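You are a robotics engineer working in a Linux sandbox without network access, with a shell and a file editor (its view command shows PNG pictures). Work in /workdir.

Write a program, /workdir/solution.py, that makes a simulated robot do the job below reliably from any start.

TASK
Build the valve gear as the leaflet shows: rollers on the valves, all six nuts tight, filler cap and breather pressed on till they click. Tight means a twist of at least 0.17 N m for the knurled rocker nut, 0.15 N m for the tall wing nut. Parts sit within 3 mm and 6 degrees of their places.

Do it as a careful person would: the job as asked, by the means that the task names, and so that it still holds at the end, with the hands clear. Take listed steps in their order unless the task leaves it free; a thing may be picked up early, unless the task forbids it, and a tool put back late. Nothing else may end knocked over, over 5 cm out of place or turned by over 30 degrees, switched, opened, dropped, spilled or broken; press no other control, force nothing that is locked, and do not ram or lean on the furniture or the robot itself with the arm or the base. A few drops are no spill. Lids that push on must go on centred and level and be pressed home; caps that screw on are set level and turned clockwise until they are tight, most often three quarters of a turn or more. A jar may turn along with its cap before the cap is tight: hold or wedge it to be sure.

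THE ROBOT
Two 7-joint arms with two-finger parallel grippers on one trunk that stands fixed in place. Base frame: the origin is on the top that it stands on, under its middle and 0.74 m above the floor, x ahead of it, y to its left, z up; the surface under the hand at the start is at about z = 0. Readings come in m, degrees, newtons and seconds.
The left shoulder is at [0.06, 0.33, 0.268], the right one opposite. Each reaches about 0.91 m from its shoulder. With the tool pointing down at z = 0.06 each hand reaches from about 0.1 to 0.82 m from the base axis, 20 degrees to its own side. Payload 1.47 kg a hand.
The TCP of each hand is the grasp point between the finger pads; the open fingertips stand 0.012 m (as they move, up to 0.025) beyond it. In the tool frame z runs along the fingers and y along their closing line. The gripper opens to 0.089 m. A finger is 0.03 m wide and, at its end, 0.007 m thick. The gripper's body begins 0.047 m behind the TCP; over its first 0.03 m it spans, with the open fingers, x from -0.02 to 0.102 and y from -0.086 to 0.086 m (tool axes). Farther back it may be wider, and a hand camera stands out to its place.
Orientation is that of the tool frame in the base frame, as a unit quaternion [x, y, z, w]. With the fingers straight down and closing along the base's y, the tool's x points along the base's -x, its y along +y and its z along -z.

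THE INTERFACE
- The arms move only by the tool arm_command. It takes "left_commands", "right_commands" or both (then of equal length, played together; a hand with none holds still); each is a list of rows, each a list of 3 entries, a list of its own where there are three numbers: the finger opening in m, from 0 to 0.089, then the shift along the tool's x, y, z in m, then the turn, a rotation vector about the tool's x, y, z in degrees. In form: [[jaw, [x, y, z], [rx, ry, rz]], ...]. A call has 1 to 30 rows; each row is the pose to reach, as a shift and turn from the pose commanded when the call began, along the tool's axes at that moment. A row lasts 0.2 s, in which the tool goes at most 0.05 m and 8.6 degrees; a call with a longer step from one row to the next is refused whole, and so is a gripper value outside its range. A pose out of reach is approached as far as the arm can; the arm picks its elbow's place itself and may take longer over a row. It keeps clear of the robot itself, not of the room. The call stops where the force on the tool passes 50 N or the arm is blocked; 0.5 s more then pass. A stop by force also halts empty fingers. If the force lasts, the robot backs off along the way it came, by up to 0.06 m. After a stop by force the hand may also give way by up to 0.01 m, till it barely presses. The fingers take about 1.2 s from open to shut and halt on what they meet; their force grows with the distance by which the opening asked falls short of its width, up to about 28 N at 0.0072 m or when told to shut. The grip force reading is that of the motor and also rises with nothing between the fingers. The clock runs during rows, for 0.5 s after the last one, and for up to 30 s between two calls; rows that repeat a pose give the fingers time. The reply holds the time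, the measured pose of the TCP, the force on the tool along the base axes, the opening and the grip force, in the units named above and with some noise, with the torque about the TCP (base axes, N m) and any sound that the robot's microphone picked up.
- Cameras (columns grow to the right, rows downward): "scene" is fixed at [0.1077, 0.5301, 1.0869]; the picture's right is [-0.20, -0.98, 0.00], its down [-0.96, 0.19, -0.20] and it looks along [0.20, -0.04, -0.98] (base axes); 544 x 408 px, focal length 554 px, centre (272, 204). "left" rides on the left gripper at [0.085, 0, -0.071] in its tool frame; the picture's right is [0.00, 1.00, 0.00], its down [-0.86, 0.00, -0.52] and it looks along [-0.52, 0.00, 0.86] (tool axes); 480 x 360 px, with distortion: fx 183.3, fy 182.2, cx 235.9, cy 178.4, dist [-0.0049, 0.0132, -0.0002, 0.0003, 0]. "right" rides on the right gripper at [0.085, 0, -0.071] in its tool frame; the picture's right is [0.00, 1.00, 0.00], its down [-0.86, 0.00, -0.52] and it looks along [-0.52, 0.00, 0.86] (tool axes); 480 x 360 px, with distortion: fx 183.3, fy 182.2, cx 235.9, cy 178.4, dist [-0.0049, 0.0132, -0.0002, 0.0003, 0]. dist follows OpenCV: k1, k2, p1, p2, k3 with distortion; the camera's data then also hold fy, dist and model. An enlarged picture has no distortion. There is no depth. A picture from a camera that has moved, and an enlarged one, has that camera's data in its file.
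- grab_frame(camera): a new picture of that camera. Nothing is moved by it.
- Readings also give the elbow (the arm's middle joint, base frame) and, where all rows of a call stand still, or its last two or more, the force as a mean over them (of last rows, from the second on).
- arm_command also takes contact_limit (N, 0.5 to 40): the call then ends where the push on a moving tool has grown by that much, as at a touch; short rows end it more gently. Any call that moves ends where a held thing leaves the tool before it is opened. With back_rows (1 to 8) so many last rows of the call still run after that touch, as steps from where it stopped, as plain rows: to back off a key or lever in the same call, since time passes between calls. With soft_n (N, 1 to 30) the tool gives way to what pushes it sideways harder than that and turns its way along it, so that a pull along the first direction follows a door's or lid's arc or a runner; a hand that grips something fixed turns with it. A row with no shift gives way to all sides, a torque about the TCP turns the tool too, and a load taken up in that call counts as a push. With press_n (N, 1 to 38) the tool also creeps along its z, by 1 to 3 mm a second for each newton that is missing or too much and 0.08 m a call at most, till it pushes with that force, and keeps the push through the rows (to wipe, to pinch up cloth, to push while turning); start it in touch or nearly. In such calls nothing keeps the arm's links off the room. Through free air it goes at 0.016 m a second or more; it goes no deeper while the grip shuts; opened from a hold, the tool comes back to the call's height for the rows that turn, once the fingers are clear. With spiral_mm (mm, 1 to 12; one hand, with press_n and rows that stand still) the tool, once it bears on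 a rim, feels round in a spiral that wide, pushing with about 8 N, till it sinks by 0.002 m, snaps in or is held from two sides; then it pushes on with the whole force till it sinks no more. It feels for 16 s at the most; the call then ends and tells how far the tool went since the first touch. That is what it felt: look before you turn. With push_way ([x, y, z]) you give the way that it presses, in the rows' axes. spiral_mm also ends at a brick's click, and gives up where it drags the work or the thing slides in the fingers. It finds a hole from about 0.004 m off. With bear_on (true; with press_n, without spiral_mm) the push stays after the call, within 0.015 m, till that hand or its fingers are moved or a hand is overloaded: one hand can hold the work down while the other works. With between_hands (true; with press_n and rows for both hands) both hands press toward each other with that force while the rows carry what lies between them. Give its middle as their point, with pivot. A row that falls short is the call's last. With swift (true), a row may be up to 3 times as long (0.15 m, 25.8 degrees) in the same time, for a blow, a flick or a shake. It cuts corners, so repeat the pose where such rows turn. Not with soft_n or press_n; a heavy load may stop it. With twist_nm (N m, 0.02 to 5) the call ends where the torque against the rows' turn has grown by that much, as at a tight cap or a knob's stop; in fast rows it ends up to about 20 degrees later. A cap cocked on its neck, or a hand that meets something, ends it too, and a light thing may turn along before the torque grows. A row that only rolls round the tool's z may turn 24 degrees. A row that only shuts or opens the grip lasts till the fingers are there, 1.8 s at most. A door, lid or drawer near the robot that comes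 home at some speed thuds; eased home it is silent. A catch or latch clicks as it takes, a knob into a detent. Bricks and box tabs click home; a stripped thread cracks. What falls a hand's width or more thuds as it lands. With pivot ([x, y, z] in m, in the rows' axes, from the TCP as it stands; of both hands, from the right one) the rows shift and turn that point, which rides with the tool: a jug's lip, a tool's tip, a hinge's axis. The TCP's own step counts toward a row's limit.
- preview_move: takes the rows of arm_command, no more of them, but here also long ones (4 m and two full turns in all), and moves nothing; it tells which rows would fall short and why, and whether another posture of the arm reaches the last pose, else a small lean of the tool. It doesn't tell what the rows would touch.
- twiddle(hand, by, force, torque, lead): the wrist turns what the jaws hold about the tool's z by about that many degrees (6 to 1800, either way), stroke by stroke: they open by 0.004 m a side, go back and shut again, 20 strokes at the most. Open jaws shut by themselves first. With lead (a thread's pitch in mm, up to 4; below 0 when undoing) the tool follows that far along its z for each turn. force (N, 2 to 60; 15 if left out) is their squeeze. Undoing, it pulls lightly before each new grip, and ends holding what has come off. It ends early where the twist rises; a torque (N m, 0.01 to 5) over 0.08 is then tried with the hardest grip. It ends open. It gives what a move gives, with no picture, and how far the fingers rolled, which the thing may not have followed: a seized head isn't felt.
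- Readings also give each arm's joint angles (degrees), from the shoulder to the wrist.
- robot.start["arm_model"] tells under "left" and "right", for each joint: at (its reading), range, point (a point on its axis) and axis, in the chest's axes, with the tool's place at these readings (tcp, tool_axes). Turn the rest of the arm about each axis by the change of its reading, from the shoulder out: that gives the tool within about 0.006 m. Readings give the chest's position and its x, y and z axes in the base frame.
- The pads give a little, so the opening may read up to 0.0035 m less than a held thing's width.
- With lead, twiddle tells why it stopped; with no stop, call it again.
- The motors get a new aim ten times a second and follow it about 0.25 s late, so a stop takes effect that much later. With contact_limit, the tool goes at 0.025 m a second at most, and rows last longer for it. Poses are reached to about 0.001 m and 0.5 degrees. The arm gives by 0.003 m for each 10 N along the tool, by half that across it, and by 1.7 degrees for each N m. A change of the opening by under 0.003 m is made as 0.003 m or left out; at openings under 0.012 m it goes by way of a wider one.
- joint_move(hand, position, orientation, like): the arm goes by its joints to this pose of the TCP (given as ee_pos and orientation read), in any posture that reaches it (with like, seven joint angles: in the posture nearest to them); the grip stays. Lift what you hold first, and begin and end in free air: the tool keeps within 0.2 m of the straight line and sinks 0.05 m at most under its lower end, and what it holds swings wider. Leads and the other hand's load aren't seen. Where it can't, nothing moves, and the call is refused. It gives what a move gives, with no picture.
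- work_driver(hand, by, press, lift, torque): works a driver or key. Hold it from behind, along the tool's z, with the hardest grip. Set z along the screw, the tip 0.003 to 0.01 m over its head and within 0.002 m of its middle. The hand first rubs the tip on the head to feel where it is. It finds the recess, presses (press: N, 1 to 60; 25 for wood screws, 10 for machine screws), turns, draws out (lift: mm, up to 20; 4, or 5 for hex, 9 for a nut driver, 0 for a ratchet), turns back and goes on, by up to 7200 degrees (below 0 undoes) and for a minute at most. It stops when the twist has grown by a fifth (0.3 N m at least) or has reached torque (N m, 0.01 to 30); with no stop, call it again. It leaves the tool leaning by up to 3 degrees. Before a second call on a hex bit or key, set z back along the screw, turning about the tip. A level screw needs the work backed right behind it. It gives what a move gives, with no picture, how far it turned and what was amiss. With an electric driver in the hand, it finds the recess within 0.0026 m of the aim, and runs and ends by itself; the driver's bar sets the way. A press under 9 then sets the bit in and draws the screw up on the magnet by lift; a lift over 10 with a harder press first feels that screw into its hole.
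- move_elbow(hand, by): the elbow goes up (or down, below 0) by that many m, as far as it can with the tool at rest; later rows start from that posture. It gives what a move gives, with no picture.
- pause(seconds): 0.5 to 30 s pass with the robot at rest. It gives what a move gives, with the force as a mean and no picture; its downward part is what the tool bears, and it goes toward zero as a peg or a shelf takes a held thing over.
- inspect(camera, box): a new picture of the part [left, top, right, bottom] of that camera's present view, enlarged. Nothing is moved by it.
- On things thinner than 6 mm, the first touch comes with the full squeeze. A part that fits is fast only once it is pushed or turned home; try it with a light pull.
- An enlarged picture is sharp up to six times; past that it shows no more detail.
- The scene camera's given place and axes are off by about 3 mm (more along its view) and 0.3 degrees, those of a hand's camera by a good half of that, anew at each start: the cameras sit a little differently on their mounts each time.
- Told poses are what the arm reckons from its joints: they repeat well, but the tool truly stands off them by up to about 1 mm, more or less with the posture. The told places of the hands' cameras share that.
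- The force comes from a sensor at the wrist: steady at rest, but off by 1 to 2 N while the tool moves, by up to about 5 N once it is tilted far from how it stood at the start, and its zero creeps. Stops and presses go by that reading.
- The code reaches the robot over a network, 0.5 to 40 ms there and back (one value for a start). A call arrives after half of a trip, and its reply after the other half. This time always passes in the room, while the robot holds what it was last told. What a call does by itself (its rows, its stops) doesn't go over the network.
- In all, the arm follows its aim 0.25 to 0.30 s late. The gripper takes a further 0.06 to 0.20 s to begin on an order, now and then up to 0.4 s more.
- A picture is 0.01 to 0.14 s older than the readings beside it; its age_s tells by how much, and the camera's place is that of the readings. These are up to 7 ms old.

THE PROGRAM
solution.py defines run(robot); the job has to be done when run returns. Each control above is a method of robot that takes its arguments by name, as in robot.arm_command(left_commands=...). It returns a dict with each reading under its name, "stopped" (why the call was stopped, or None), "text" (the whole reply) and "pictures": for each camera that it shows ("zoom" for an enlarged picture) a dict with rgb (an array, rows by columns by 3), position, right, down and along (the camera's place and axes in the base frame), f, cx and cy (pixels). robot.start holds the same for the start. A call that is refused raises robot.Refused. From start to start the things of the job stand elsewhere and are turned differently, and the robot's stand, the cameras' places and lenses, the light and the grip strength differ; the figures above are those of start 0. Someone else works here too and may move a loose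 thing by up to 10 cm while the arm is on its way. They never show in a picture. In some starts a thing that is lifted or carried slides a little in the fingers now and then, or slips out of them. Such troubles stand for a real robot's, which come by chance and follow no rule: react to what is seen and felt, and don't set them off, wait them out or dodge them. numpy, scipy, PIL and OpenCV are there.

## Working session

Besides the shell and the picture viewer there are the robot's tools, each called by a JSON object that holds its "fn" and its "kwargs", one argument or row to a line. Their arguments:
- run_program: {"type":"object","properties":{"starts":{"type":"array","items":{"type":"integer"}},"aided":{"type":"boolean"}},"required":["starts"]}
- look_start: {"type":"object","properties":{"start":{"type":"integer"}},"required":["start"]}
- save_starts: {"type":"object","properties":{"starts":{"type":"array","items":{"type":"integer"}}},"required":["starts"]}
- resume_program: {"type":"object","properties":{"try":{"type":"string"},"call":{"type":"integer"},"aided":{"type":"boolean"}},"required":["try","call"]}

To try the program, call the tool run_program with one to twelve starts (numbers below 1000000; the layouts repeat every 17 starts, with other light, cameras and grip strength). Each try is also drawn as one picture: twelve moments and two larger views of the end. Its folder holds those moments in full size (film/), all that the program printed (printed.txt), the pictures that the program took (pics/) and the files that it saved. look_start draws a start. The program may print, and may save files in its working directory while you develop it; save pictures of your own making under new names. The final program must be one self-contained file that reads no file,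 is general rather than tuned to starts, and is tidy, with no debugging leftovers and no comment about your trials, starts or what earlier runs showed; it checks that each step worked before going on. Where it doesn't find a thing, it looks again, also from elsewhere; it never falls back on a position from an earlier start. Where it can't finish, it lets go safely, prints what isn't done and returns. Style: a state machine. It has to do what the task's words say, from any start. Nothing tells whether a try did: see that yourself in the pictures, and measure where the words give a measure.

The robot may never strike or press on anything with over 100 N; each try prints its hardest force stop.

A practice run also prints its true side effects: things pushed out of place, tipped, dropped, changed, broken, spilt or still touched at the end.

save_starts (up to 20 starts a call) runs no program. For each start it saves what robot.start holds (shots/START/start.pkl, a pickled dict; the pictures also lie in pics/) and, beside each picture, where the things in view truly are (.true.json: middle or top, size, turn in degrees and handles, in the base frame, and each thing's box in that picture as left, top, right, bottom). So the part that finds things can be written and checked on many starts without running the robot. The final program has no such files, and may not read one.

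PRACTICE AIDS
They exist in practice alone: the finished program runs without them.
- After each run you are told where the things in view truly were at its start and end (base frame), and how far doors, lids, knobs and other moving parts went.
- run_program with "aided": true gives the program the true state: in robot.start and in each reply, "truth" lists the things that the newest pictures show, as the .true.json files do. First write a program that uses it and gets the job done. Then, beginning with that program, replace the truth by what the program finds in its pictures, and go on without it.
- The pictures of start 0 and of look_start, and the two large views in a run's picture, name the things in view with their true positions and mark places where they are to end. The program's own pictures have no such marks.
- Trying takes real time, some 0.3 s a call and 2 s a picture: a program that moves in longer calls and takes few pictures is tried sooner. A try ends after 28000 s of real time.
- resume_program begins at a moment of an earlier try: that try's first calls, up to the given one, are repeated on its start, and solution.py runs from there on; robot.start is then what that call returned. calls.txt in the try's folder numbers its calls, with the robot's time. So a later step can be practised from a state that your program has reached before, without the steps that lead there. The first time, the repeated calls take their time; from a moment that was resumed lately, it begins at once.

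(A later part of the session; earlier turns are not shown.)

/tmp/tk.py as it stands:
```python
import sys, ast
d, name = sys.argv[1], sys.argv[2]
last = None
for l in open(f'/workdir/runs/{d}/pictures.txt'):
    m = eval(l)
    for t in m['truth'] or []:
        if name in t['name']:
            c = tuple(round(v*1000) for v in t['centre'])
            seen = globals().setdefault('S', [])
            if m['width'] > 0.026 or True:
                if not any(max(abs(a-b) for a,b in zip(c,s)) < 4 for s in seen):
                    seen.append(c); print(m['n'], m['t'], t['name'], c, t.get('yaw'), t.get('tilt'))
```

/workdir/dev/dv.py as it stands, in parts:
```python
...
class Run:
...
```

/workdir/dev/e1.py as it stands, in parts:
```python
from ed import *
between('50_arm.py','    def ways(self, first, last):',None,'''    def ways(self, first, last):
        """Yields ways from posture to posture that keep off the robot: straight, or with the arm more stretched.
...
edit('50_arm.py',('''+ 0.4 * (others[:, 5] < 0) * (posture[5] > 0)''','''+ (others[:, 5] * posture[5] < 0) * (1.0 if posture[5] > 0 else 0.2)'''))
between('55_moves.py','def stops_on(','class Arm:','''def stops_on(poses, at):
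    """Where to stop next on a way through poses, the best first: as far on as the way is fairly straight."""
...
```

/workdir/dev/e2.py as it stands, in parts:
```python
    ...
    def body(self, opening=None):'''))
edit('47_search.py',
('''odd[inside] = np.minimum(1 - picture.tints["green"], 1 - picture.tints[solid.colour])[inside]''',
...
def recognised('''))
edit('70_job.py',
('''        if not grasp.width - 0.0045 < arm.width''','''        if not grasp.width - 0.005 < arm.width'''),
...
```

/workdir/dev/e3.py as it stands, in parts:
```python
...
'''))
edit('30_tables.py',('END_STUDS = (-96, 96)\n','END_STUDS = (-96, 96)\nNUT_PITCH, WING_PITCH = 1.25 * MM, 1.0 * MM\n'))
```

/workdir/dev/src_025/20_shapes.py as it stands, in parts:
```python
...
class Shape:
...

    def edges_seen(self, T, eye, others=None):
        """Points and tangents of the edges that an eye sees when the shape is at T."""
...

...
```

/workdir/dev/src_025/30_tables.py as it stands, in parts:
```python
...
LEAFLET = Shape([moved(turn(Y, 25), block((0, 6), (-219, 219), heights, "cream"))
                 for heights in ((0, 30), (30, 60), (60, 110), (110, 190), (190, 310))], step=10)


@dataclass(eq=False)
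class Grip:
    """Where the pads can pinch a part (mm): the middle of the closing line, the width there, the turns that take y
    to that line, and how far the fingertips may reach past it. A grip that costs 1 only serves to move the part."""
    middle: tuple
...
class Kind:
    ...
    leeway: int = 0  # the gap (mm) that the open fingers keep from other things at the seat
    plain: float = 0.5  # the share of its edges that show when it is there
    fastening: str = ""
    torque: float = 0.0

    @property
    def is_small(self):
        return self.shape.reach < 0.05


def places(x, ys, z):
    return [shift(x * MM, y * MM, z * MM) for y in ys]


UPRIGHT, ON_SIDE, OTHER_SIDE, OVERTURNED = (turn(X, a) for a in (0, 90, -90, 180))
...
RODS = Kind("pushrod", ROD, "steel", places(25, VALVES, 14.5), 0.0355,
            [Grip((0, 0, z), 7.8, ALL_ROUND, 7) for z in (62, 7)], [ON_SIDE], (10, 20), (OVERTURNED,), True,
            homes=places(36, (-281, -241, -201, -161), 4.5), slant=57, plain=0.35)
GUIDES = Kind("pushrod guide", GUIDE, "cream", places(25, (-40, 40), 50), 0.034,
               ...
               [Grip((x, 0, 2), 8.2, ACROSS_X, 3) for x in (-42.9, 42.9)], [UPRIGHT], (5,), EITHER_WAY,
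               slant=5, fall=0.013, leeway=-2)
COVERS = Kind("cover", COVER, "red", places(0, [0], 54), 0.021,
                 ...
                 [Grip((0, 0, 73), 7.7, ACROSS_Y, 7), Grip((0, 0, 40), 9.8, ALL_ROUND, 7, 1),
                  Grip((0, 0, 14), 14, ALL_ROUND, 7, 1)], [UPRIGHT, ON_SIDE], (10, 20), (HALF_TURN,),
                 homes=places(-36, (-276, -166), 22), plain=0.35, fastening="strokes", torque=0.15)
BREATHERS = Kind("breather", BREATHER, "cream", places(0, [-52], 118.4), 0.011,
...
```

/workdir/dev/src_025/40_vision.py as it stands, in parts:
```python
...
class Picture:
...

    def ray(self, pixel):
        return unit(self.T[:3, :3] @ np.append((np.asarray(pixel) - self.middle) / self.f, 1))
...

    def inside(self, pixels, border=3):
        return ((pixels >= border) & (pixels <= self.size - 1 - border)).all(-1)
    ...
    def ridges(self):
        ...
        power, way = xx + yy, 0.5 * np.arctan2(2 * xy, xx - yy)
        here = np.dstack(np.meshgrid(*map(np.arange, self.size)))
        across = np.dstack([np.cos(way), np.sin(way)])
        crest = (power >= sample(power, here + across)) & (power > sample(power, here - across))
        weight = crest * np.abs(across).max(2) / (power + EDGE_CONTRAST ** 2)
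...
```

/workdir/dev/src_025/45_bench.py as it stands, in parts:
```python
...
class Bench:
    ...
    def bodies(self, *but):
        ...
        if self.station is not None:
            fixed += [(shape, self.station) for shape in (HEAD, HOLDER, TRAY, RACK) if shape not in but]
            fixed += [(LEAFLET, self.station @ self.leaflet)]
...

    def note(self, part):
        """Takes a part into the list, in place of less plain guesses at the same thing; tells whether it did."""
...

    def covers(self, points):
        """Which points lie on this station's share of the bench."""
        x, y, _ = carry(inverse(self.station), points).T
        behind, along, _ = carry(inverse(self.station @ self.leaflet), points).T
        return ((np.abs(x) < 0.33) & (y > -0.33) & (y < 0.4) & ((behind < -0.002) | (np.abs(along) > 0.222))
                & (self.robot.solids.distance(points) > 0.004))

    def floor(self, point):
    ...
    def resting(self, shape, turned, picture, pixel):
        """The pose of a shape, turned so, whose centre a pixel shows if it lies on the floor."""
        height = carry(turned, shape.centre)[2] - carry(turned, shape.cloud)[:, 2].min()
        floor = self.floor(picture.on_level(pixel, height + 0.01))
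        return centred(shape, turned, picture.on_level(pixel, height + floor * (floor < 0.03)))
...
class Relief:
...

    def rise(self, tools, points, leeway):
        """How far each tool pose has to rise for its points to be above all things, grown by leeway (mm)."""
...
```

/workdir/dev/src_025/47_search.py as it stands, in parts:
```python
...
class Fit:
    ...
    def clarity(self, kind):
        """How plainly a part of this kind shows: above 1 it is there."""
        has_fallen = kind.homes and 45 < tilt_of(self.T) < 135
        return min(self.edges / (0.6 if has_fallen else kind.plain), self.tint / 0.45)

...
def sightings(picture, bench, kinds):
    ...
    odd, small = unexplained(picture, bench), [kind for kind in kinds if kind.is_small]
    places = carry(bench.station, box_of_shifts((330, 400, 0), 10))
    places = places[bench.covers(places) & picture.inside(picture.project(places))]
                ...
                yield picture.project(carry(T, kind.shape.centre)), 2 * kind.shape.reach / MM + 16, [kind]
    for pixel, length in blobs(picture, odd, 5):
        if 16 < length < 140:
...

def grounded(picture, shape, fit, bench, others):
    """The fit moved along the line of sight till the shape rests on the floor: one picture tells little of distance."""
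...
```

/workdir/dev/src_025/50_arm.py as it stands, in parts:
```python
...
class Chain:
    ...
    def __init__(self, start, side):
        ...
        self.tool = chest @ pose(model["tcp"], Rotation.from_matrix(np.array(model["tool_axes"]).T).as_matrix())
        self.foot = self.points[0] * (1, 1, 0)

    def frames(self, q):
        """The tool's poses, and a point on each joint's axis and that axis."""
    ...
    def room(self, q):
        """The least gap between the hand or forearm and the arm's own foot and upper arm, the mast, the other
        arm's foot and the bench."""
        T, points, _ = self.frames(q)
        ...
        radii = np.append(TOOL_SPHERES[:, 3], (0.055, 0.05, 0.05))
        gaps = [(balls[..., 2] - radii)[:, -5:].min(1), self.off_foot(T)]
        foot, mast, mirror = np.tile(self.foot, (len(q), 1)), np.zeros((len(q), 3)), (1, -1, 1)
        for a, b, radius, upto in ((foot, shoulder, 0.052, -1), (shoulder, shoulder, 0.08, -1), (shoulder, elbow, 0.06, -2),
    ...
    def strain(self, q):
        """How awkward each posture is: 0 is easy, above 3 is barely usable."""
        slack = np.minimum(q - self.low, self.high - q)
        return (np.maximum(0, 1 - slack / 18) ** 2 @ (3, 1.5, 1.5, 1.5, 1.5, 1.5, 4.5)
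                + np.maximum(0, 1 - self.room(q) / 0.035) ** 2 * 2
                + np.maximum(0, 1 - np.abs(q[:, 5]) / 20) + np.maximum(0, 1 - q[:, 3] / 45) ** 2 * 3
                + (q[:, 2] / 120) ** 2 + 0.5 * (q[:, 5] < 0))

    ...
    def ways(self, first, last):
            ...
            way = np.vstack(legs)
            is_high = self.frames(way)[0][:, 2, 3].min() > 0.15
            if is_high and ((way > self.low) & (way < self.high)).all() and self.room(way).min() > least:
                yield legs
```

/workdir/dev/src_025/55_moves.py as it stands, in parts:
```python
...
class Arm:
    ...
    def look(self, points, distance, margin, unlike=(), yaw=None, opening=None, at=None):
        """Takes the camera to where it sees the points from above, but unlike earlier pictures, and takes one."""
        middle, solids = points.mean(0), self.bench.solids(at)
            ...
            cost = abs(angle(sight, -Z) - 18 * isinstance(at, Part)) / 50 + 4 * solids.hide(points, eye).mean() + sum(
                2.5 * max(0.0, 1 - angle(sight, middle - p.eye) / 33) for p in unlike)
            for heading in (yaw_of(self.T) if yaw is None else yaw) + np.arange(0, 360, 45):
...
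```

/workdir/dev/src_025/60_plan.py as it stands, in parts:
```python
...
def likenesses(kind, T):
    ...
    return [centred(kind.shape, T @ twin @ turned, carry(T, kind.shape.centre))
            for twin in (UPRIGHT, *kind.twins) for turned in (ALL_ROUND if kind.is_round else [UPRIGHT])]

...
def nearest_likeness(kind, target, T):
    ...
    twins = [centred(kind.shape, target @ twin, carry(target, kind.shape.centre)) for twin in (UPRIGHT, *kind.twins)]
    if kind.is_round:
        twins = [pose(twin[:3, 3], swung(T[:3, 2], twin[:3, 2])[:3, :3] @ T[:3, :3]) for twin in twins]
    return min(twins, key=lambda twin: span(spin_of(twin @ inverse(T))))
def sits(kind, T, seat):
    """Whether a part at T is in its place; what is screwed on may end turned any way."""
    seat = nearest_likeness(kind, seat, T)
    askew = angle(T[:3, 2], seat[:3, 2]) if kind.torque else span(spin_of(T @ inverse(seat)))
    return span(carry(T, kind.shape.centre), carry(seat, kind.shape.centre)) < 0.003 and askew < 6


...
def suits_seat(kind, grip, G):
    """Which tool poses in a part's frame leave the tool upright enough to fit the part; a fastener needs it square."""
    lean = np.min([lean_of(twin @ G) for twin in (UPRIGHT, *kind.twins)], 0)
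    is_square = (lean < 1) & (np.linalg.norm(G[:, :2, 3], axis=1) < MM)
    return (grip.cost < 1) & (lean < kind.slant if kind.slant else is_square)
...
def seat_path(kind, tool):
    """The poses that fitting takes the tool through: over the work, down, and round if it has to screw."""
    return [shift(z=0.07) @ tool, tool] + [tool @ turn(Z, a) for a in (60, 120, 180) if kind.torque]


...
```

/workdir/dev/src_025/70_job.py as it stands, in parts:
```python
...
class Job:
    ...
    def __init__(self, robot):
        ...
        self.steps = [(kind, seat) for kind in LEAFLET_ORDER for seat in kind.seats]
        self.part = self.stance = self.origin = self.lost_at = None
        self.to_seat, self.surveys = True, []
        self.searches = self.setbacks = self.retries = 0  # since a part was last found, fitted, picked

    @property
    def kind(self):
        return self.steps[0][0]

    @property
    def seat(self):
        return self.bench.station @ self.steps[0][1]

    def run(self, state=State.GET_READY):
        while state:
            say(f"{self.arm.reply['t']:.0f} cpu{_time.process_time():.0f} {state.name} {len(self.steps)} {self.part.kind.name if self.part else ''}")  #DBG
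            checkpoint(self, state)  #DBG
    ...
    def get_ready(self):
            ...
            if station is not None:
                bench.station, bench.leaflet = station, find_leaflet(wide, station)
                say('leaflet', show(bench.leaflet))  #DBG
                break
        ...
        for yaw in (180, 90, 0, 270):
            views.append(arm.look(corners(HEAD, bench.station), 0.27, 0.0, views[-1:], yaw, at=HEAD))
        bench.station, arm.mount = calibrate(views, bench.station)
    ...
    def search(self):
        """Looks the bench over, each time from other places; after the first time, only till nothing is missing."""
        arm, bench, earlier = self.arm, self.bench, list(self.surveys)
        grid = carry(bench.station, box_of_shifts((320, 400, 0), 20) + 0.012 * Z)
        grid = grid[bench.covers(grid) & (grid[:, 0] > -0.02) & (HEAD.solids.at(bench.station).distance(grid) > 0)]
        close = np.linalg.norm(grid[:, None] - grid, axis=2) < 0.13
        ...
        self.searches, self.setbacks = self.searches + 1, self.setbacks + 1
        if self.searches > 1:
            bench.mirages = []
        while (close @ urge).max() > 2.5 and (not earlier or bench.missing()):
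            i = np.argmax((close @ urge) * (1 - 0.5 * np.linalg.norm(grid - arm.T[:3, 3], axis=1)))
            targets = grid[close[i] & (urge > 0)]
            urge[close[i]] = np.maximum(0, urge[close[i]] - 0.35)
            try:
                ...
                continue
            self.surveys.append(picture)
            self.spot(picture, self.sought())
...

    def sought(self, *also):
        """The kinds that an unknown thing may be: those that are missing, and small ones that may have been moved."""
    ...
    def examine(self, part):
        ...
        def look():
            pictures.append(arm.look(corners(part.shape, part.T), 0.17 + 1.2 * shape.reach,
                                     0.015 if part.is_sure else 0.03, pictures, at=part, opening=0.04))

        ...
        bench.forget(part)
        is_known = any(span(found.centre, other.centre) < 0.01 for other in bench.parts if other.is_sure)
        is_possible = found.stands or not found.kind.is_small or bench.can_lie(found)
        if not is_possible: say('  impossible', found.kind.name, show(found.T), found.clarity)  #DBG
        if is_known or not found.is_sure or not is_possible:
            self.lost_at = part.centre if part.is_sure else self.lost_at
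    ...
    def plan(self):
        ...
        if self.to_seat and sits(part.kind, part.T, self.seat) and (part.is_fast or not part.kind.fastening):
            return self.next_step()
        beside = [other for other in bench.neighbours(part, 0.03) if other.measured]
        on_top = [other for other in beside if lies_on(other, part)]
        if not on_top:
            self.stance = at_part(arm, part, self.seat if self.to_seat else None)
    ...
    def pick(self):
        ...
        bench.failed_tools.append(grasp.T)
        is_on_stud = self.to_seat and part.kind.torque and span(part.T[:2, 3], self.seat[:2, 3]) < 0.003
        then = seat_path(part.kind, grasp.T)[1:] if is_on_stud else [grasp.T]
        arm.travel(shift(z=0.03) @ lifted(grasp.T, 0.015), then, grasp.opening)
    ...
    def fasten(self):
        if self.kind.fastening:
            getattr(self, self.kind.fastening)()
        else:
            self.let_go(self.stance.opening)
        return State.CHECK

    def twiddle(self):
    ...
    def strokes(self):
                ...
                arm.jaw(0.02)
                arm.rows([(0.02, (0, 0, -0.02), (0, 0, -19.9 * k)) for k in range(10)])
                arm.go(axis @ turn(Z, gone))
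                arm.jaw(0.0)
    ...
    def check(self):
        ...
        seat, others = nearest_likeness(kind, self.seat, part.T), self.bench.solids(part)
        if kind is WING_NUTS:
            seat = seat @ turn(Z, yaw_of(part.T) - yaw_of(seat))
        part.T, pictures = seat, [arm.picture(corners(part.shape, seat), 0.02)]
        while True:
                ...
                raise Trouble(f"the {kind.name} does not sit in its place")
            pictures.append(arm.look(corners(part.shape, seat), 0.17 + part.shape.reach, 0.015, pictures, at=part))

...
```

View /workdir/v/a.png

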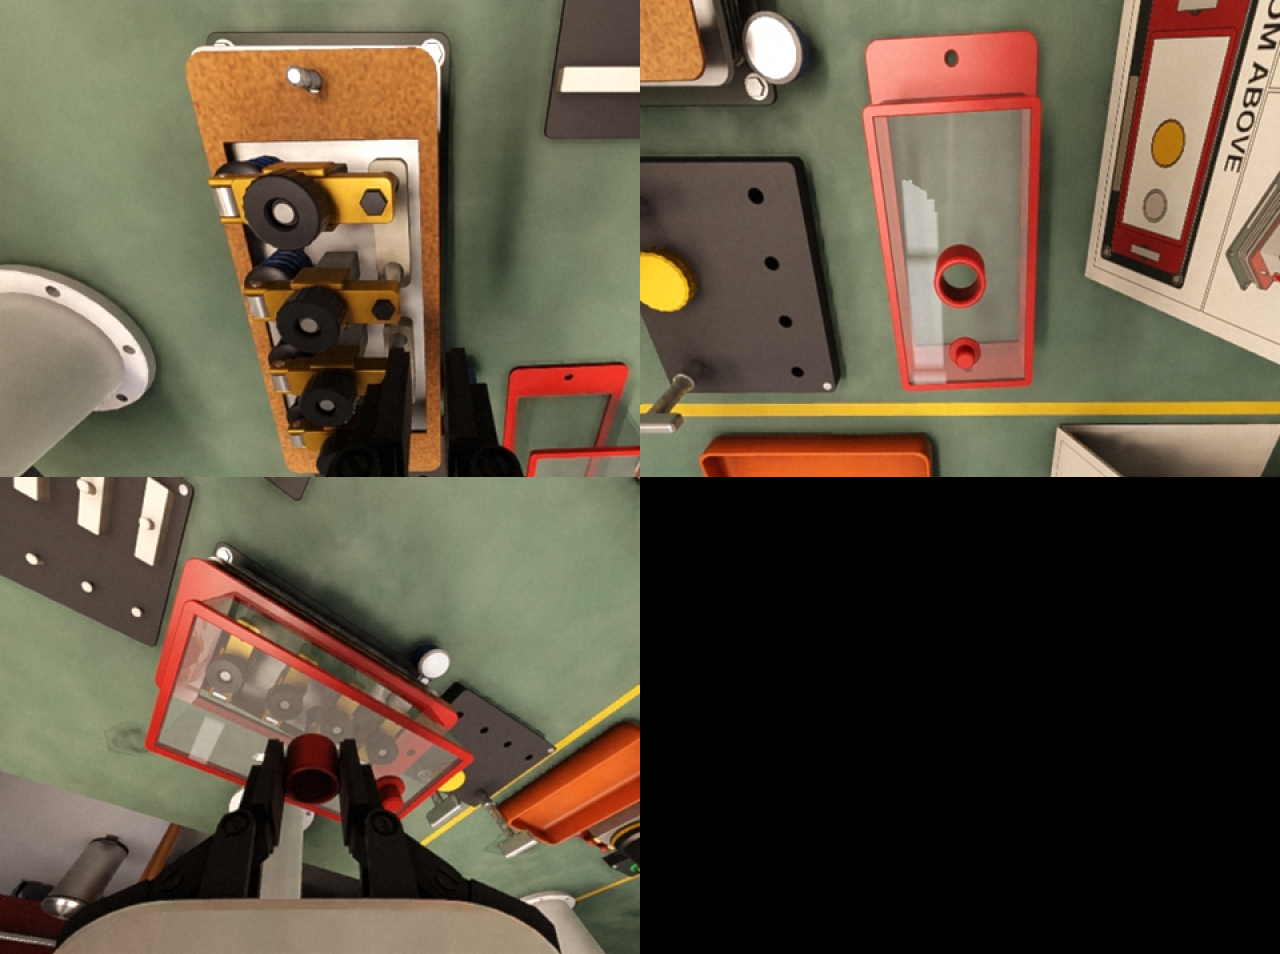

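```bash
cd /workdir; grep -n "\.ray(\|on_level\|is_round\|unlike\|surveys" dev/src/*.py | cut -c1-170
cat > /tmp/e.py <<'E'
from ed import *
edit('30_tables.py',
('''(110, 190), (190, 310))], step=10)
''','''(110, 190), (190, 310))], step=10)
NEIGHBOURS = Shape([block((-70, 230), (-1100, -350), (0, 60), "dark"),
                    *(moved(shift(0.235, -0.72) @ turn(Y, 25), block((0, 6), (-380, 380), heights, "cream"))
                      for heights in ((0, 110), (110, 310)))], step=15)
BENCH_TOP = ((-0.34, -0.322), (0.36, 0.353))  # the corners (m) of this station's share of the bench
WALL = shift(0.41)
'''),
('''    plain: float = 0.5  # the share of its edges that show when it is there
''','''    plain: float = 0.5  # the share of its edges that show when it is there
    plain_fallen: float = 0.5  # the same when it lies on its side
'''),
('''        return self.shape.reach < 0.05
''','''        return self.shape.reach < 0.05

    @property
    def spins(self):
        """Whether it may be fitted turned any way about its own axis."""
        return self.is_round or self.torque > 0
'''),
('''            [Grip((0, 0, z), 7.8, ALL_ROUND, 7) for z in (62, 7)], [ON_SIDE], (10, 20), (OVERTURNED,), True,
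            homes=places(36, (-281, -241, -201, -161), 4.5), slant=57, plain=0.35)''',
'''            [Grip((0, 0, z), 7.8, ALL_ROUND, 7) for z in (62, 7)] + [Grip((0, 0, 34.5), 69, ACROSS_Z, 3.5, 1)],
            [ON_SIDE], (10, 20), (OVERTURNED,), True,
            homes=places(36, (-281, -241, -201, -161), 4.5), slant=57, plain=0.35, plain_fallen=0.58)'''),
('''               slant=5, fall=0.013, leeway=-2)''','''               fall=0.013, leeway=-2)'''),
('''                  Grip((0, 0, 14), 14, ALL_ROUND, 7, 1)], [UPRIGHT, ON_SIDE], (10, 20), (HALF_TURN,),
                 homes=places(-36, (-276, -166), 22), plain=0.35, fastening="strokes", torque=0.15)''',
'''                  Grip((0, 0, 14), 14, ALL_ROUND, 7, 1), Grip((0, 0, 38.5), 77, ACROSS_Z, 5, 1)],
                 [UPRIGHT, ON_SIDE], (10, 20), (HALF_TURN,), homes=places(-36, (-276, -166), 22),
                 plain=0.35, plain_fallen=0.48, fastening="strokes", torque=0.15)'''),
)
between('40_vision.py','    def ray(self, pixel):','    def inside(self','''    def on_level(self, pixels, height):
        """The points at that height which some pixels show."""
        rays = np.insert((pixels - self.middle) / self.f, 2, 1, axis=-1) @ self.T[:3, :3].T
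        return self.eye + rays * (height - self.eye[2]) / np.minimum(rays[..., 2:], -0.05)

    @property
    def pixels(self):
        return np.dstack(np.meshgrid(*map(np.arange, self.size)))

''')
edit('40_vision.py',
('''        here = np.dstack(np.meshgrid(*map(np.arange, self.size)))
        across = np.dstack([np.cos(way), np.sin(way)])
''','''        here, across = self.pixels, np.dstack([np.cos(way), np.sin(way)])
'''))
edit('45_bench.py',
('for shape in (HEAD, HOLDER, TRAY, RACK) if shape not in but]','for shape in (HEAD, HOLDER, TRAY, RACK, NEIGHBOURS) if shape not in but]'),
('''    def covers(self, points):
        """Which points lie on this station's share of the bench."""
        x, y, _ = carry(inverse(self.station), points).T
        behind, along, _ = carry(inverse(self.station @ self.leaflet), points).T
        return ((np.abs(x) < 0.33) & (y > -0.33) & (y < 0.4) & ((behind < -0.002) | (np.abs(along) > 0.222))
                & (self.robot.solids.distance(points) > 0.004))
''','''    def within(self, points, margin=0.0):
        """Which points lie over this station's share of the bench, grown by a margin."""
        xy = carry(inverse(self.station), points)[..., :2]
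        return ((xy + margin > BENCH_TOP[0]) & (xy - margin < BENCH_TOP[1])).all(-1)

    def covers(self, points):
        """Which points lie where a part can be: over the bench, but not behind the leaflet or in the robot."""
        behind, along, _ = carry(inverse(self.station @ self.leaflet), points).T
        return (self.within(points, 0.015) & ((behind < -0.002) | (np.abs(along) > 0.222))
                & (self.robot.solids.distance(points) > 0.004))
'''),
('''    def rise(self, tools, points, leeway):''','''    def usual_height(self, points):
        return float(np.median(sample(self.heights, (points - self.CORNER)[None, :, :2] / MM)))

    def rise(self, tools, points, leeway):'''))
edit('47_search.py',
('''        has_fallen = kind.homes and 45 < tilt_of(self.T) < 135
        return min(self.edges / (0.6 if has_fallen else kind.plain), self.tint / 0.45)''',
'''        return min(self.edges / (kind.plain_fallen if 45 < tilt_of(self.T) < 135 else kind.plain), self.tint / 0.45)'''),
('''    places = carry(bench.station, box_of_shifts((330, 400, 0), 10))''','''    places = carry(bench.station, box_of_shifts((360, 360, 0), 10))'''),
('''blobs(picture, odd, 5):''','''blobs(picture, odd * bench.within(picture.on_level(picture.pixels, 0.0)), 5):'''),
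('''def grounded(picture''','''def guesses_on_head(picture, kind, bench):
    """The likeliest poses of a part that may have dropped on the head, or on what is fitted there."""
    shape, relief, shifts, fits = kind.shape, Relief(bench.solids()), box_of_shifts((18, 18, 0), 3), []
    for place, rest in itertools.product(carry(bench.station, box_of_shifts((36, 108, 0), 36)), kind.rests):
        height = relief.usual_height(place + shifts / 2) + carry(rest, shape.centre)[2] - carry(rest, shape.cloud)[:, 2].min()
        poses = [centred(shape, turned, (*place[:2], height)) for turned in headings(kind, rest)]
        (T,) = best_shifts([picture], shape, poses, shifts, 2, None, 1)
        fits.append(Fit.of([picture], shape, T, stiffness((4, 4, 6, 8, 8, 8)), None, tolerances=(2, 1.4, 1, 0.7)))
    guesses = [Part(kind, tidied(kind, fit.T), 0.9) for fit in sorted(fits, key=lambda fit: -fit.merit) if fit.clarity(kind) > 0.8]
    say('  on head', picture.name, kind.name, *sorted(fits, key=lambda fit: -fit.merit)[:5])  #DBG
    return [guess for guess in guesses if not bench.is_known(guess)][:3]


def grounded(picture'''))
edit('45_bench.py',
('''    def note(self, part):''','''    def is_known(self, guess):
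        return any(span(guess.centre, part.centre) < 0.01 for part in self.parts if part.is_sure)

    def note(self, part):'''))
edit('50_arm.py',
('''        self.foot = self.points[0] * (1, 1, 0)
''','''        self.foot = self.points[0] * (1, 1, 0)
        self.wall = shift(10.0)  # the wall behind the bench, across its own x; far off till the station is found
'''),
('''arm's foot and the bench."""''','''arm's foot, the bench and the wall."""'''),
('''        gaps = [(balls[..., 2] - radii)[:, -5:].min(1), self.off_foot(T)]
''','''        gaps = [(balls[..., 2] - radii)[:, -5:].min(1), self.off_foot(T),
                (-carry(inverse(self.wall), balls)[..., 0] - radii).min(1)]
'''),
('''        slack = np.minimum(q - self.low, self.high - q)
''','''        slack, wrist = np.minimum(q - self.low, self.high - q), self.frames(q)[1][:, 5] - self.foot
        behind_mast = ramp(np.degrees(np.arctan2(wrist[:, 1], wrist[:, 0])) * np.sign(self.foot[1]), -85, -110)
'''),
('''                + (q[:, 2] / 120) ** 2 + 0.5 * (q[:, 5] < 0))''','''                + (q[:, 2] / 120) ** 2 + 0.5 * (q[:, 5] < 0) + 1.2 * behind_mast)'''),
('''            is_high = self.frames(way)[0][:, 2, 3].min() > 0.15
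            if is_high and ((way > self.low) & (way < self.high)).all() and self.room(way).min() > least:''',
'''            heights = self.frames(way)[0][:, 2, 3]
            if (0.15 < heights.min() and heights.max() < 0.65 and ((way > self.low) & (way < self.high)).all()
                    and self.room(way).min() > least):'''))
edit('55_moves.py',
('''from above, but unlike earlier pictures, and takes one."""''','''from above, but unlike from some earlier eyes; takes a picture."""'''),
('''angle(sight, middle - p.eye) / 33) for p in unlike)''','''angle(sight, middle - earlier) / 33) for earlier in unlike)'''))
edit('60_plan.py',
('''(ALL_ROUND if kind.is_round else [UPRIGHT])]''','''(ALL_ROUND if kind.spins else [UPRIGHT])]'''),
('''    if kind.is_round:
        twins =''','''    if kind.spins:
        twins ='''),
('''    """Whether a part at T is in its place; what is screwed on may end turned any way."""
    seat = nearest_likeness(kind, seat, T)
    askew = angle(T[:3, 2], seat[:3, 2]) if kind.torque else span(spin_of(T @ inverse(seat)))
    return span(carry(T, kind.shape.centre), carry(seat, kind.shape.centre)) < 0.003 and askew < 6
''','''    """Whether a part at T is in its place."""
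    seat, centre = nearest_likeness(kind, seat, T), kind.shape.centre
    return span(carry(T, centre), carry(seat, centre)) < 0.003 and span(spin_of(T @ inverse(seat))) < 6
'''),
('''to fit the part; a fastener needs it square."""''','''to fit the part, or square where it may not lean."""'''),
('''(np.linalg.norm(G[:, :2, 3], axis=1) < MM)''','''(np.linalg.norm(G[:, :2, 3] / MM - grip.middle[:2], axis=1) < 1)'''),
('''over the work, down, and round if it has to screw."""
    return [shift(z=0.07) @ tool, tool] + [tool @ turn(Z, a) for a in (60, 120, 180) if kind.torque]
''','''over the work, down and, if it has to screw, round and up."""
    strokes = [tool @ turn(Z, a) for a in (60, 120, 180)] + [shift(z=0.03) @ tool @ HALF_TURN]
    return [shift(z=0.07) @ tool, tool] + (strokes if kind.torque else [])
'''))
edit('70_job.py',
('''        self.to_seat, self.surveys = True, []
''','''        self.to_seat, self.eyes = True, []  # whether the part is bound for its seat; where the bench was searched from
'''),
('''    def run(self, state=State.GET_READY):''','''    @property
    def is_on_stud(self):
        """Whether the chosen part is a nut that is on its stud already."""
        T = self.part.T
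        return self.to_seat and self.kind.torque > 0 and span(T[:2, 3], self.seat[:2, 3]) < 0.003 and tilt_of(T) < 12

    def run(self, state=State.GET_READY):'''),
('''                bench.station, bench.leaflet = station, find_leaflet(wide, station)
''','''                bench.station, bench.leaflet, arm.chain.wall = station, find_leaflet(wide, station), station @ WALL
'''),
('0.27, 0.0, views[-1:], yaw, at=HEAD))','0.27, 0.0, [v.eye for v in views[-1:]], yaw, at=HEAD))'),
('list(self.surveys)','list(self.eyes)'),
('''box_of_shifts((320, 400, 0), 20) + 0.012 * Z)
        grid = grid[bench.covers(grid) & ''','''box_of_shifts((340, 340, 0), 20) + 0.012 * Z)
        grid = grid[bench.within(grid) & bench.covers(grid) & '''),
('self.surveys.append(picture)','self.eyes.append(picture.eye)'),
('''        if self.searches > 1:
            for kind, home in ((kind, home) for kind in bench.missing() for home in kind.homes):
                bench.note(Part(kind, bench.station @ home, 0.7))
        self.lost_at = None
        return State.IDENTIFY
''','''        self.lost_at = None
        if self.searches > 1 and bench.missing():
            self.search_station()
        return State.IDENTIFY

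    def search_station(self):
        """Notes, as guesses, the stands of the missing parts and the places on the head where they seem to lie."""
        bench = self.bench
        picture = self.arm.look(corners(HEAD, bench.station), 0.25, 0.01, self.eyes[-1:], opening=0.03, at=HEAD)
        self.eyes.append(picture.eye)
        for kind in bench.missing():
            guesses = [Part(kind, bench.station @ home, 0.7) for home in kind.homes]
            for guess in guesses + (guesses_on_head(picture, kind, bench) if kind.is_small else []):
                bench.note(guess)
'''),
('''            pictures.append(arm.look(corners(part.shape, part.T), 0.17 + 1.2 * shape.reach,
                                     0.015 if part.is_sure else 0.03, pictures, at=part, opening=0.04))''',
'''            pictures.append(arm.look(corners(part.shape, part.T), 0.17 + 1.2 * shape.reach, 0.015 if part.is_sure else 0.03,
                                     [p.eye for p in pictures], at=part, opening=0.04))'''),
('''        is_known = any(span(found.centre, other.centre) < 0.01 for other in bench.parts if other.is_sure)
''',''),
('if is_known or not found.is_sure','if bench.is_known(found) or not found.is_sure'),
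('''            return self.next_step()
        beside =''','''            return self.next_step()
        if self.is_on_stud:
            part.T = shift(*self.seat[:2, 3], part.T[2, 3]) @ turn(Z, yaw_of(part.T))
        beside ='''),
('''        is_on_stud = self.to_seat and part.kind.torque and span(part.T[:2, 3], self.seat[:2, 3]) < 0.003
''','''        is_on_stud = self.is_on_stud
'''),
('''        if self.kind.fastening:
            getattr(self, self.kind.fastening)()
        else:
            self.let_go(self.stance.opening)
        return State.CHECK
''','''        """Makes the part fast or just lets it go; one that has to fall the last bit is then measured anew."""
        if self.kind.fastening:
            getattr(self, self.kind.fastening)()
        else:
            self.let_go(self.stance.opening)
        if self.kind.fall:
            self.part.T, self.setbacks = shift(z=-self.kind.fall / 2) @ self.part.T, self.setbacks + 1
            return State.MEASURE
        return State.CHECK
'''),
('''                arm.rows([(0.02, (0, 0, -0.02), (0, 0, -19.9 * k)) for k in range(10)])
''','''                arm.rows([(0.02, (0, 0, -0.02), (0, 0, 0))] * 2)
                if arm.T[2, 3] < axis[2, 3] + 0.015:
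                    break
                arm.rows([(0.02, (0, 0, 0), (0, 0, -19.9 * k)) for k in range(1, 10)])
'''),
('''        if kind is WING_NUTS:
            seat = seat @ turn(Z, yaw_of(part.T) - yaw_of(seat))
''',''),
('''            pictures.append(arm.look(corners(part.shape, seat), 0.17 + part.shape.reach, 0.015, pictures, at=part))''',
'''            eyes = [picture.eye for picture in pictures]
            pictures.append(arm.look(corners(part.shape, seat), 0.17 + part.shape.reach, 0.015, eyes, at=part))'''),
)
E
cd dev; PYTHONPATH=. python3 /tmp/e.py; cd ..; python3 dev/build.py; python3 dev/lint.py
```

```text
dev/src/20_shapes.py:93:        is_round = self.radius[s] > 0.99 * self.half[s, :2].max(1)
dev/src/20_shapes.py:94:        half = self.half[s] - 0.2 * MM - np.outer(np.where(is_round, 0, 0.2 * self.radius[s]), (1, 1, 0))
dev/src/20_shapes.py:99:        hit = (enter < leave) & (~is_round | (off_axis < half[:, 0]))
dev/src/30_tables.py:84:    is_round: bool = False
dev/src/30_tables.py:120:            ANY_WAY, (20, 40), is_round=True, fastening="twiddle", torque=0.17)
dev/src/30_tables.py:132:                 ANY_WAY, (15, 30), is_round=True, fastening="press")
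dev/src/30_tables.py:135:            ANY_WAY, (15,), is_round=True, fastening="press")
dev/src/40_vision.py:33:    def on_level(self, pixel, height):
dev/src/40_vision.py:35:        ray = self.ray(pixel)
dev/src/45_bench.py:113:        floor = self.floor(picture.on_level(pixel, height + 0.01))
dev/src/45_bench.py:114:        return centred(shape, turned, picture.on_level(pixel, height + floor * (floor < 0.03)))
dev/src/47_search.py:57:    if kind.is_round and abs(rest[2, 2]) > 0.5:
dev/src/47_search.py:137:        poses = [T @ turned for turned in ALL_ROUND[:1 if kind.is_round else 12]]
dev/src/47_search.py:184:            yield np.array(middle), span(sides) / picture.scale(picture.on_level(middle, 0.01)) / MM
dev/src/55_moves.py:224:    def look(self, points, distance, margin, unlike=(), yaw=None, opening=None, at=None):
dev/src/55_moves.py:225:        """Takes the camera to where it sees the points from above, but unlike earlier pictures, and takes one."""
dev/src/55_moves.py:232:                2.5 * max(0.0, 1 - angle(sight, middle - p.eye) / 33) for p in unlike)
dev/src/60_plan.py:43:            for twin in (UPRIGHT, *kind.twins) for turned in (ALL_ROUND if kind.is_round else [UPRIGHT])]
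dev/src/60_plan.py:50:    return T @ turn(Z, np.degrees(np.arctan2(-T[2, 1], -T[2, 0]))) if kind.is_round and abs(T[2, 2]) < 0.999 else T
dev/src/60_plan.py:56:    if kind.is_round:
dev/src/60_plan.py:128:        up = unit(back * (1, 1, 0) + 1e-6 * X) if part.kind.is_round and abs(rest[2, 2]) < 0.5 else up
dev/src/60_plan.py:176:    skews = [0] if kind.is_round and abs(part.T[2, 2]) > 0.7 else [0, -15, 15, -30, 30]
dev/src/70_job.py:32:        self.to_seat, self.surveys = True, []
dev/src/70_job.py:85:        arm, bench, earlier = self.arm, self.bench, list(self.surveys)
dev/src/70_job.py:104:            self.surveys.append(picture)
dev/src/70_job.py:128:                point = picture.on_level(pixel, 0.01)
dev/src/70_job.py:330:                if height > wanted and not kind.fall and not (kind.is_round and "turns" in options):
unused globals ['restore']
unused methods ['persistent_id', 'reducer_override', 'persistent_load', 'get_ready', 'search', 'identify', 'choose', 'measure', 'plan', 'pick', 'fit', 'fasten', 'twiddle', 'strokes', 'press', 'check', 'recover', 'finish']
long lines [1215, 1219, 1973]
```

```bash
cd /workdir; cat > /tmp/e.py <<'E'
from ed import *
between('47_search.py','def guesses_on_head(','def grounded(','''def guesses_on_head(picture, kind, bench):
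    """The likeliest few poses of a part that may have dropped on the head, or on what is fitted there."""
    shape, relief, shifts, fits = kind.shape, Relief(bench.solids()), box_of_shifts((18, 18, 0), 3), []
    for place in carry(bench.station, box_of_shifts((36, 108, 0), 36)):
        poses, level = [], relief.usual_height(place + shifts / 2)
        for rest in kind.rests:
            lying = [centred(shape, turned, (*place[:2], level + shape.height(rest))) for turned in headings(kind, rest)]
            poses += best_shifts([picture], shape, lying, shifts, 2, None, 1)
        belief = stiffness((4, 4, 6, 8, 8, 8))
        fits.append(best_of(Fit.of([picture], shape, T, belief, None, tolerances=(2, 1.4, 1, 0.7)) for T in poses))
    fits = [fit for fit in fits if fit.clarity(kind) > 0.8 and not bench.is_known(Part(kind, fit.T))]
    fits.sort(key=lambda fit: -fit.merit)
    say('  on head', picture.name, kind.name, *fits[:5])  #DBG
    return [Part(kind, tidied(kind, fit.T), clarity) for fit, clarity in zip(fits, (0.9, 0.85, 0.8))]


''')
edit('20_shapes.py',
('''    def edges_seen(self''','''    def height(self, turned):
        """How high its centre is above its lowest point when it is turned so."""
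        return -((self.cloud - self.centre) @ turned[2, :3]).min()

    def edges_seen(self'''))
edit('45_bench.py',
('''        height = carry(turned, shape.centre)[2] - carry(turned, shape.cloud)[:, 2].min()
''','''        height = shape.height(turned)
'''))
between('70_job.py','    def search_station(self):','    def sought(','''    def search_station(self):
        """Notes guesses at where a missing part is: on a stand, in its seat or somewhere on the head."""
        bench = self.bench
        picture = self.arm.look(corners(HEAD, bench.station), 0.25, 0.01, self.eyes[-1:], opening=0.03, at=HEAD)
        self.eyes.append(picture.eye)
        for kind in bench.missing():
            stands = [bench.station @ home for home in kind.homes] + ([self.seat] if kind is self.kind else [])
            guesses = guesses_on_head(picture, kind, bench) if kind.is_small else []
            for guess in guesses + [Part(kind, T, 0.7) for T in stands]:
                bench.note(guess)

''')
E
cd dev; PYTHONPATH=. python3 /tmp/e.py; cd ..; grep -n "DROP\|TROUBLE\|SKIPPED" runs/025_start78/log.txt | cut -c1-120 | tail -22; python3 /tmp/tk.py 025_start78 breather | tail -3
```

```text
322:TROUBLE FIT dropped on purpose
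364:DROP way pushrod guide (296.7,534.2,150.2) yaw 31.4 tilt 0.1
365:TROUBLE FIT dropped on purpose
428:DROP lift rocker (202.4,582.1,54.1) yaw 69.3 tilt 0.3
429:TROUBLE FIT dropped on purpose
473:DROP lift rocker (369.3,832.4,55.0) yaw -174.2 tilt 0.0
474:TROUBLE FIT dropped on purpose
555:TROUBLE LAY_DOWN the arm fell short by 0.000 m: stopped in row 20 (left hand): the held thing left the tool; the com
655:SKIPPED rocker
792:TROUBLE FIT the arm fell short by 0.309 m: stopped (left hand): the held thing left the tool; the commanded pose is 
855:TROUBLE PICK the arm fell short by 0.001 m: stopped in row 2 (left hand): the held thing left the tool; the commande
897:TROUBLE PICK the cover did not come up
950:DROP lift wing nut (253.7,215.5,77.3) yaw 0.2 tilt 0.3
951:TROUBLE FIT dropped on purpose
1077:DROP way breather (314.2,451.1,149.8) yaw -1.1 tilt 0.1
1078:TROUBLE FIT dropped on purpose
1102:TROUBLE IDENTIFY no breather is in sight
1126:TROUBLE IDENTIFY no breather is in sight
1144:TROUBLE IDENTIFY no breather is in sight
1154:TROUBLE IDENTIFY no breather is in sight
1163:TROUBLE IDENTIFY no breather is in sight
1165:SKIPPED breather
```

```bash
cd /workdir; sed -n '1077,1103p' runs/025_start78/log.txt | cut -c1-170; sed -n '553,575p' runs/025_start78/log.txt | cut -c1-170; cat > /tmp/a.py <<'E'
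from dv import *
from resume import states
r=Run('025_start78'); S=states('025_start78')
d=[d for d in S if d['state']=='SEARCH' and d['steps']==2][0]; print(d['t'])
job,_=restore(d); b=job.bench
ns=[n for n,m in r.meta.items() if d['t']<m['t']<d['t']+200]
ims=[];lab=[]
for n in ns:
    p=r.pic(n); px=p.project(corners(HEAD,b.station))
    if p.inside(px).mean()>0.8 and p.scale(b.station[:3,3])>600:
        t=time.time(); g=guesses_on_head(p,BREATHERS,b); print(n,round(p.scale(b.station[:3,3])),time.time()-t,[show(x.T) for x in g])
        ims.append(overlay(p,[(x.shape,x.T) for x in g]) if g else p.rgb); lab.append(n)
        if len(ims)==4: break
save(ims,2,cell=(640,480),labels=lab)
E
./py /tmp/a.py
```

```text
DROP way breather (314.2,451.1,149.8) yaw -1.1 tilt 0.1
TROUBLE FIT dropped on purpose
4159 cpu788 RECOVER 2 breather
  holding 0.0  (314.0,450.4,190.1) yaw -121.3 tilt 0.3v
4163 cpu788 IDENTIFY 2 
known: r cap [254, 272, 29] 1.59; ather [290, 441, 135] 1.00;
  examined breather [1817, 1819] <(286.5,428.4,106.5) yaw 2.4 tilt 15.4 m43 e0.30 t0.56> from (290.1,440.5,118.5) yaw -1.3 tilt 0.0
   recognised [1817, 1819] 50 rocker <(300.9,459.7,2.5) yaw 0.0 tilt 0.0 m0 e0.00 t0.00> ocker:0
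4167 cpu795 IDENTIFY 2 
known: r cap [254, 272, 29] 1.59;
4167 cpu795 SEARCH 2 
   recognised [1822] 72 breather <(307.5,334.7,23.9) yaw -2.6 tilt 17.3 m41 e0.09 t0.91> ather:41 ocker:26
   recognised [1825] 62 breather <(281.9,332.9,23.9) yaw -1.7 tilt 14.2 m45 e0.10 t0.89> ather:45 ocker:45
  swing (428.0,841.8,254.9) yaw -71.8 tilt 12.0v [ -43.   48.  -34.   47.   33.  100. -138.] -> (47.6,859.6,255.2) yaw -71.8 tilt 12.0v [-128.   27.   46.   83.  -14.   8
  swing (47.7,859.4,255.3) yaw -71.8 tilt 11.9v [-125.   26.   43.   84.  -12.   88. -154.] -> (514.8,126.5,246.5) yaw -70.7 tilt 24.9v [ 31.  12.   3.  99. -23.  80. -32
  swing (109.2,173.2,243.4) yaw -71.8 tilt 25.4v [ 42. -45.  11. 149.  15. 100. -21.] -> (435.0,683.4,249.7) yaw -24.1 tilt 18.1v [-47.  20.  -2.  86.  11.  89. -75.] 1
4228 cpu804 IDENTIFY 2 
known: r cap [254, 272, 29] 1.59;
4228 cpu804 SEARCH 2 
  swing (-26.9,539.0,224.9) yaw -28.7 tilt 29.2v [ -82.  -43.  -42.  146.   -2.   85. -137.] -> (409.1,323.9,261.5) yaw -28.0 tilt 9.4v [ -1. -18.  -1. 129.   5.  77. -32
   recognised [1859] 56 breather <(339.3,332.9,22.9) yaw -1.6 tilt 1.0 m51 e0.12 t0.87> ather:51 ocker:28
  swing (483.4,199.4,254.8) yaw 17.3 tilt 12.2v [ 25. -13.  -4. 129. -10.  54.  43.] -> (-6.2,217.2,224.4) yaw 14.0 tilt 29.1v [103. -50.  24. 154.   4.  99. 131.] 1
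  swing (-5.9,217.3,223.7) yaw 13.7 tilt 29.5v [102. -51.  26. 154.   4.  99. 130.] -> (581.3,733.9,254.0) yaw 11.8 tilt 15.5v [-34.  32.   1.  72. -15.  69. -17.] 1
4278 cpu808 IDENTIFY 2 
known: r cap [254, 272, 29] 1.59;
TROUBLE IDENTIFY no breather is in sight
4278 cpu808 RECOVER 2 
  hold 852 <(156.8,554.2,65.1) yaw -29.5 tilt 89.8 m243 e0.69 t0.82> [-0.2  0.1  0.3] [ 0.1 -0.  -0.4] <(157.3,554.9,64.5) yaw -29.9 tilt 89.8 m250 e0.70 t0.83> [-0.9 -0.
1512 cpu445 LAY_DOWN 13 rocker
TROUBLE LAY_DOWN the arm fell short by 0.000 m: stopped in row 20 (left hand): the held thing left the tool; the commanded pose is now the measured one
1518 cpu445 RECOVER 13 rocker
  holding 0.0  (130.9,552.9,67.5) yaw 0.1 tilt 54.9v
1522 cpu445 IDENTIFY 13 
known: cover [428, 386, 44] 1.23; asket [452, 682, 10] 1.41; ocker [285, 743, 15] 1.26; d nut [215, 681, 10] 1.49; d nut [85, 668, 11] 1.64; r cap [254, 272, 29] 1.59; d 
  examined rocker [858, 860] <(144.3,557.1,12.0) yaw -20.7 tilt 86.3v m-166 e0.02 t0.34> from (156.2,553.8,10.0) yaw -29.8 tilt 89.8
   recognised [858, 860] 50 knurled nut <(144.6,556.2,20.3) yaw -31.6 tilt 83.8v m-111 e0.02 t0.00> d nut:-111 ocker:-165
1526 cpu451 IDENTIFY 13 
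known: cover [428, 386, 44] 1.23; asket [452, 682, 10] 1.41; ocker [285, 743, 15] 1.26; d nut [215, 681, 10] 1.49; d nut [85, 668, 11] 1.64; r cap [254, 272, 29] 1.59; d 
1526 cpu451 SEARCH 13 
   recognised [863] 32 rocker <(91.7,615.9,15.9) yaw 14.1 tilt 8.5v m211 e0.72 t0.84> ocker:211 d nut:-14 ather:1 r cap:-8
   recognised [864] 35 rocker <(92.0,616.3,15.0) yaw 14.1 tilt 7.3v m103 e0.69 t0.00> ocker:103 d nut:-21 ather:-20 r cap:-2
   recognised [865] 27 knurled nut <(213.3,680.1,1.1) yaw 6.5 tilt 5.8 m52 e0.75 t0.82> d nut:52
  swing (-14.9,554.2,221.9) yaw -1.4 tilt 29.9v [-134.    0.    2.  129. -158.  -74.   35.] -> (401.0,695.8,264.3) yaw -1.4 tilt 6.0v [-46.   8.   1. 100.  -4.  76. -45.]
   recognised [874] 27 knurled nut <(218.6,682.1,20.3) yaw -9.5 tilt 4.3v m71 e0.49 t0.94> d nut:71
   recognised [875] 27 knurled nut <(448.6,486.5,3.1) yaw -2.9 tilt 20.1 m-30 e0.33 t0.01> d nut:-30
   recognised [878] 60 breather <(314.1,334.8,23.1) yaw 6.3 tilt 5.8 m48 e0.12 t0.86> ocker:35 ather:48
  swing (554.3,230.4,263.8) yaw -91.5 tilt 6.3v [ 13.   7.   1. 103.  -6.  73. -75.] -> (-22.1,883.6,249.1) yaw 133.4 tilt 24.0v [-104.   38.   -1.   59.   13.  103.   30
1600 cpu462 IDENTIFY 13 
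known: cover [428, 386, 44] 1.23; asket [452, 682, 10] 1.41; ocker [285, 743, 15] 1.26; d nut [215, 681, 10] 1.49; d nut [85, 668, 11] 1.64; r cap [254, 272, 29] 1.59; d 
1600 cpu462 SEARCH 13 
4167.2Traceback (most recent call last):
  File "/tmp/a.py", line 5, in <module>
    job,_=restore(d); b=job.bench
          ~~~~~~~^^^
  File "/workdir/dev/lib.py", line 134, in restore
    return u.load()  #DBG
           ~~~~~~^^
  File "/workdir/dev/lib.py", line 124, in <lambda>
    def find_class(s, m, n): return (lambda name: globals()[name]) if n == 'eval' else super().find_class(m, n)  #DBG
                                                  ~~~~~~~~~^^^^^^
KeyError: 'DropJob'
```

View /workdir/v/a.png

```text
The path /workdir/v/a.png does not exist. Please provide a valid path.
```

```bash
cd /workdir; cat >> dev/dv.py <<'E'
DropJob=Job
def job_at(name,pick):
    from resume import states
    d=pick(states(name)); job,_=restore(d)
    for a in (job.arm,job.idle_arm):
        if not hasattr(a.chain,'wall'): a.chain.wall=job.bench.station@WALL
    return job,d
E
sed -i 's/^job,_=restore(d)/job,_=restore(d)/' /tmp/a.py; ./py /tmp/a.py
```

```text
4167.2
  on head 1821 breather <(315.0,452.0,116.0) yaw -0.8 tilt 2.5 m177 e0.69 t0.99>
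1821 857 2.298388957977295 ['(315.0,452.0,116.0) yaw -0.8 tilt 2.5']
```

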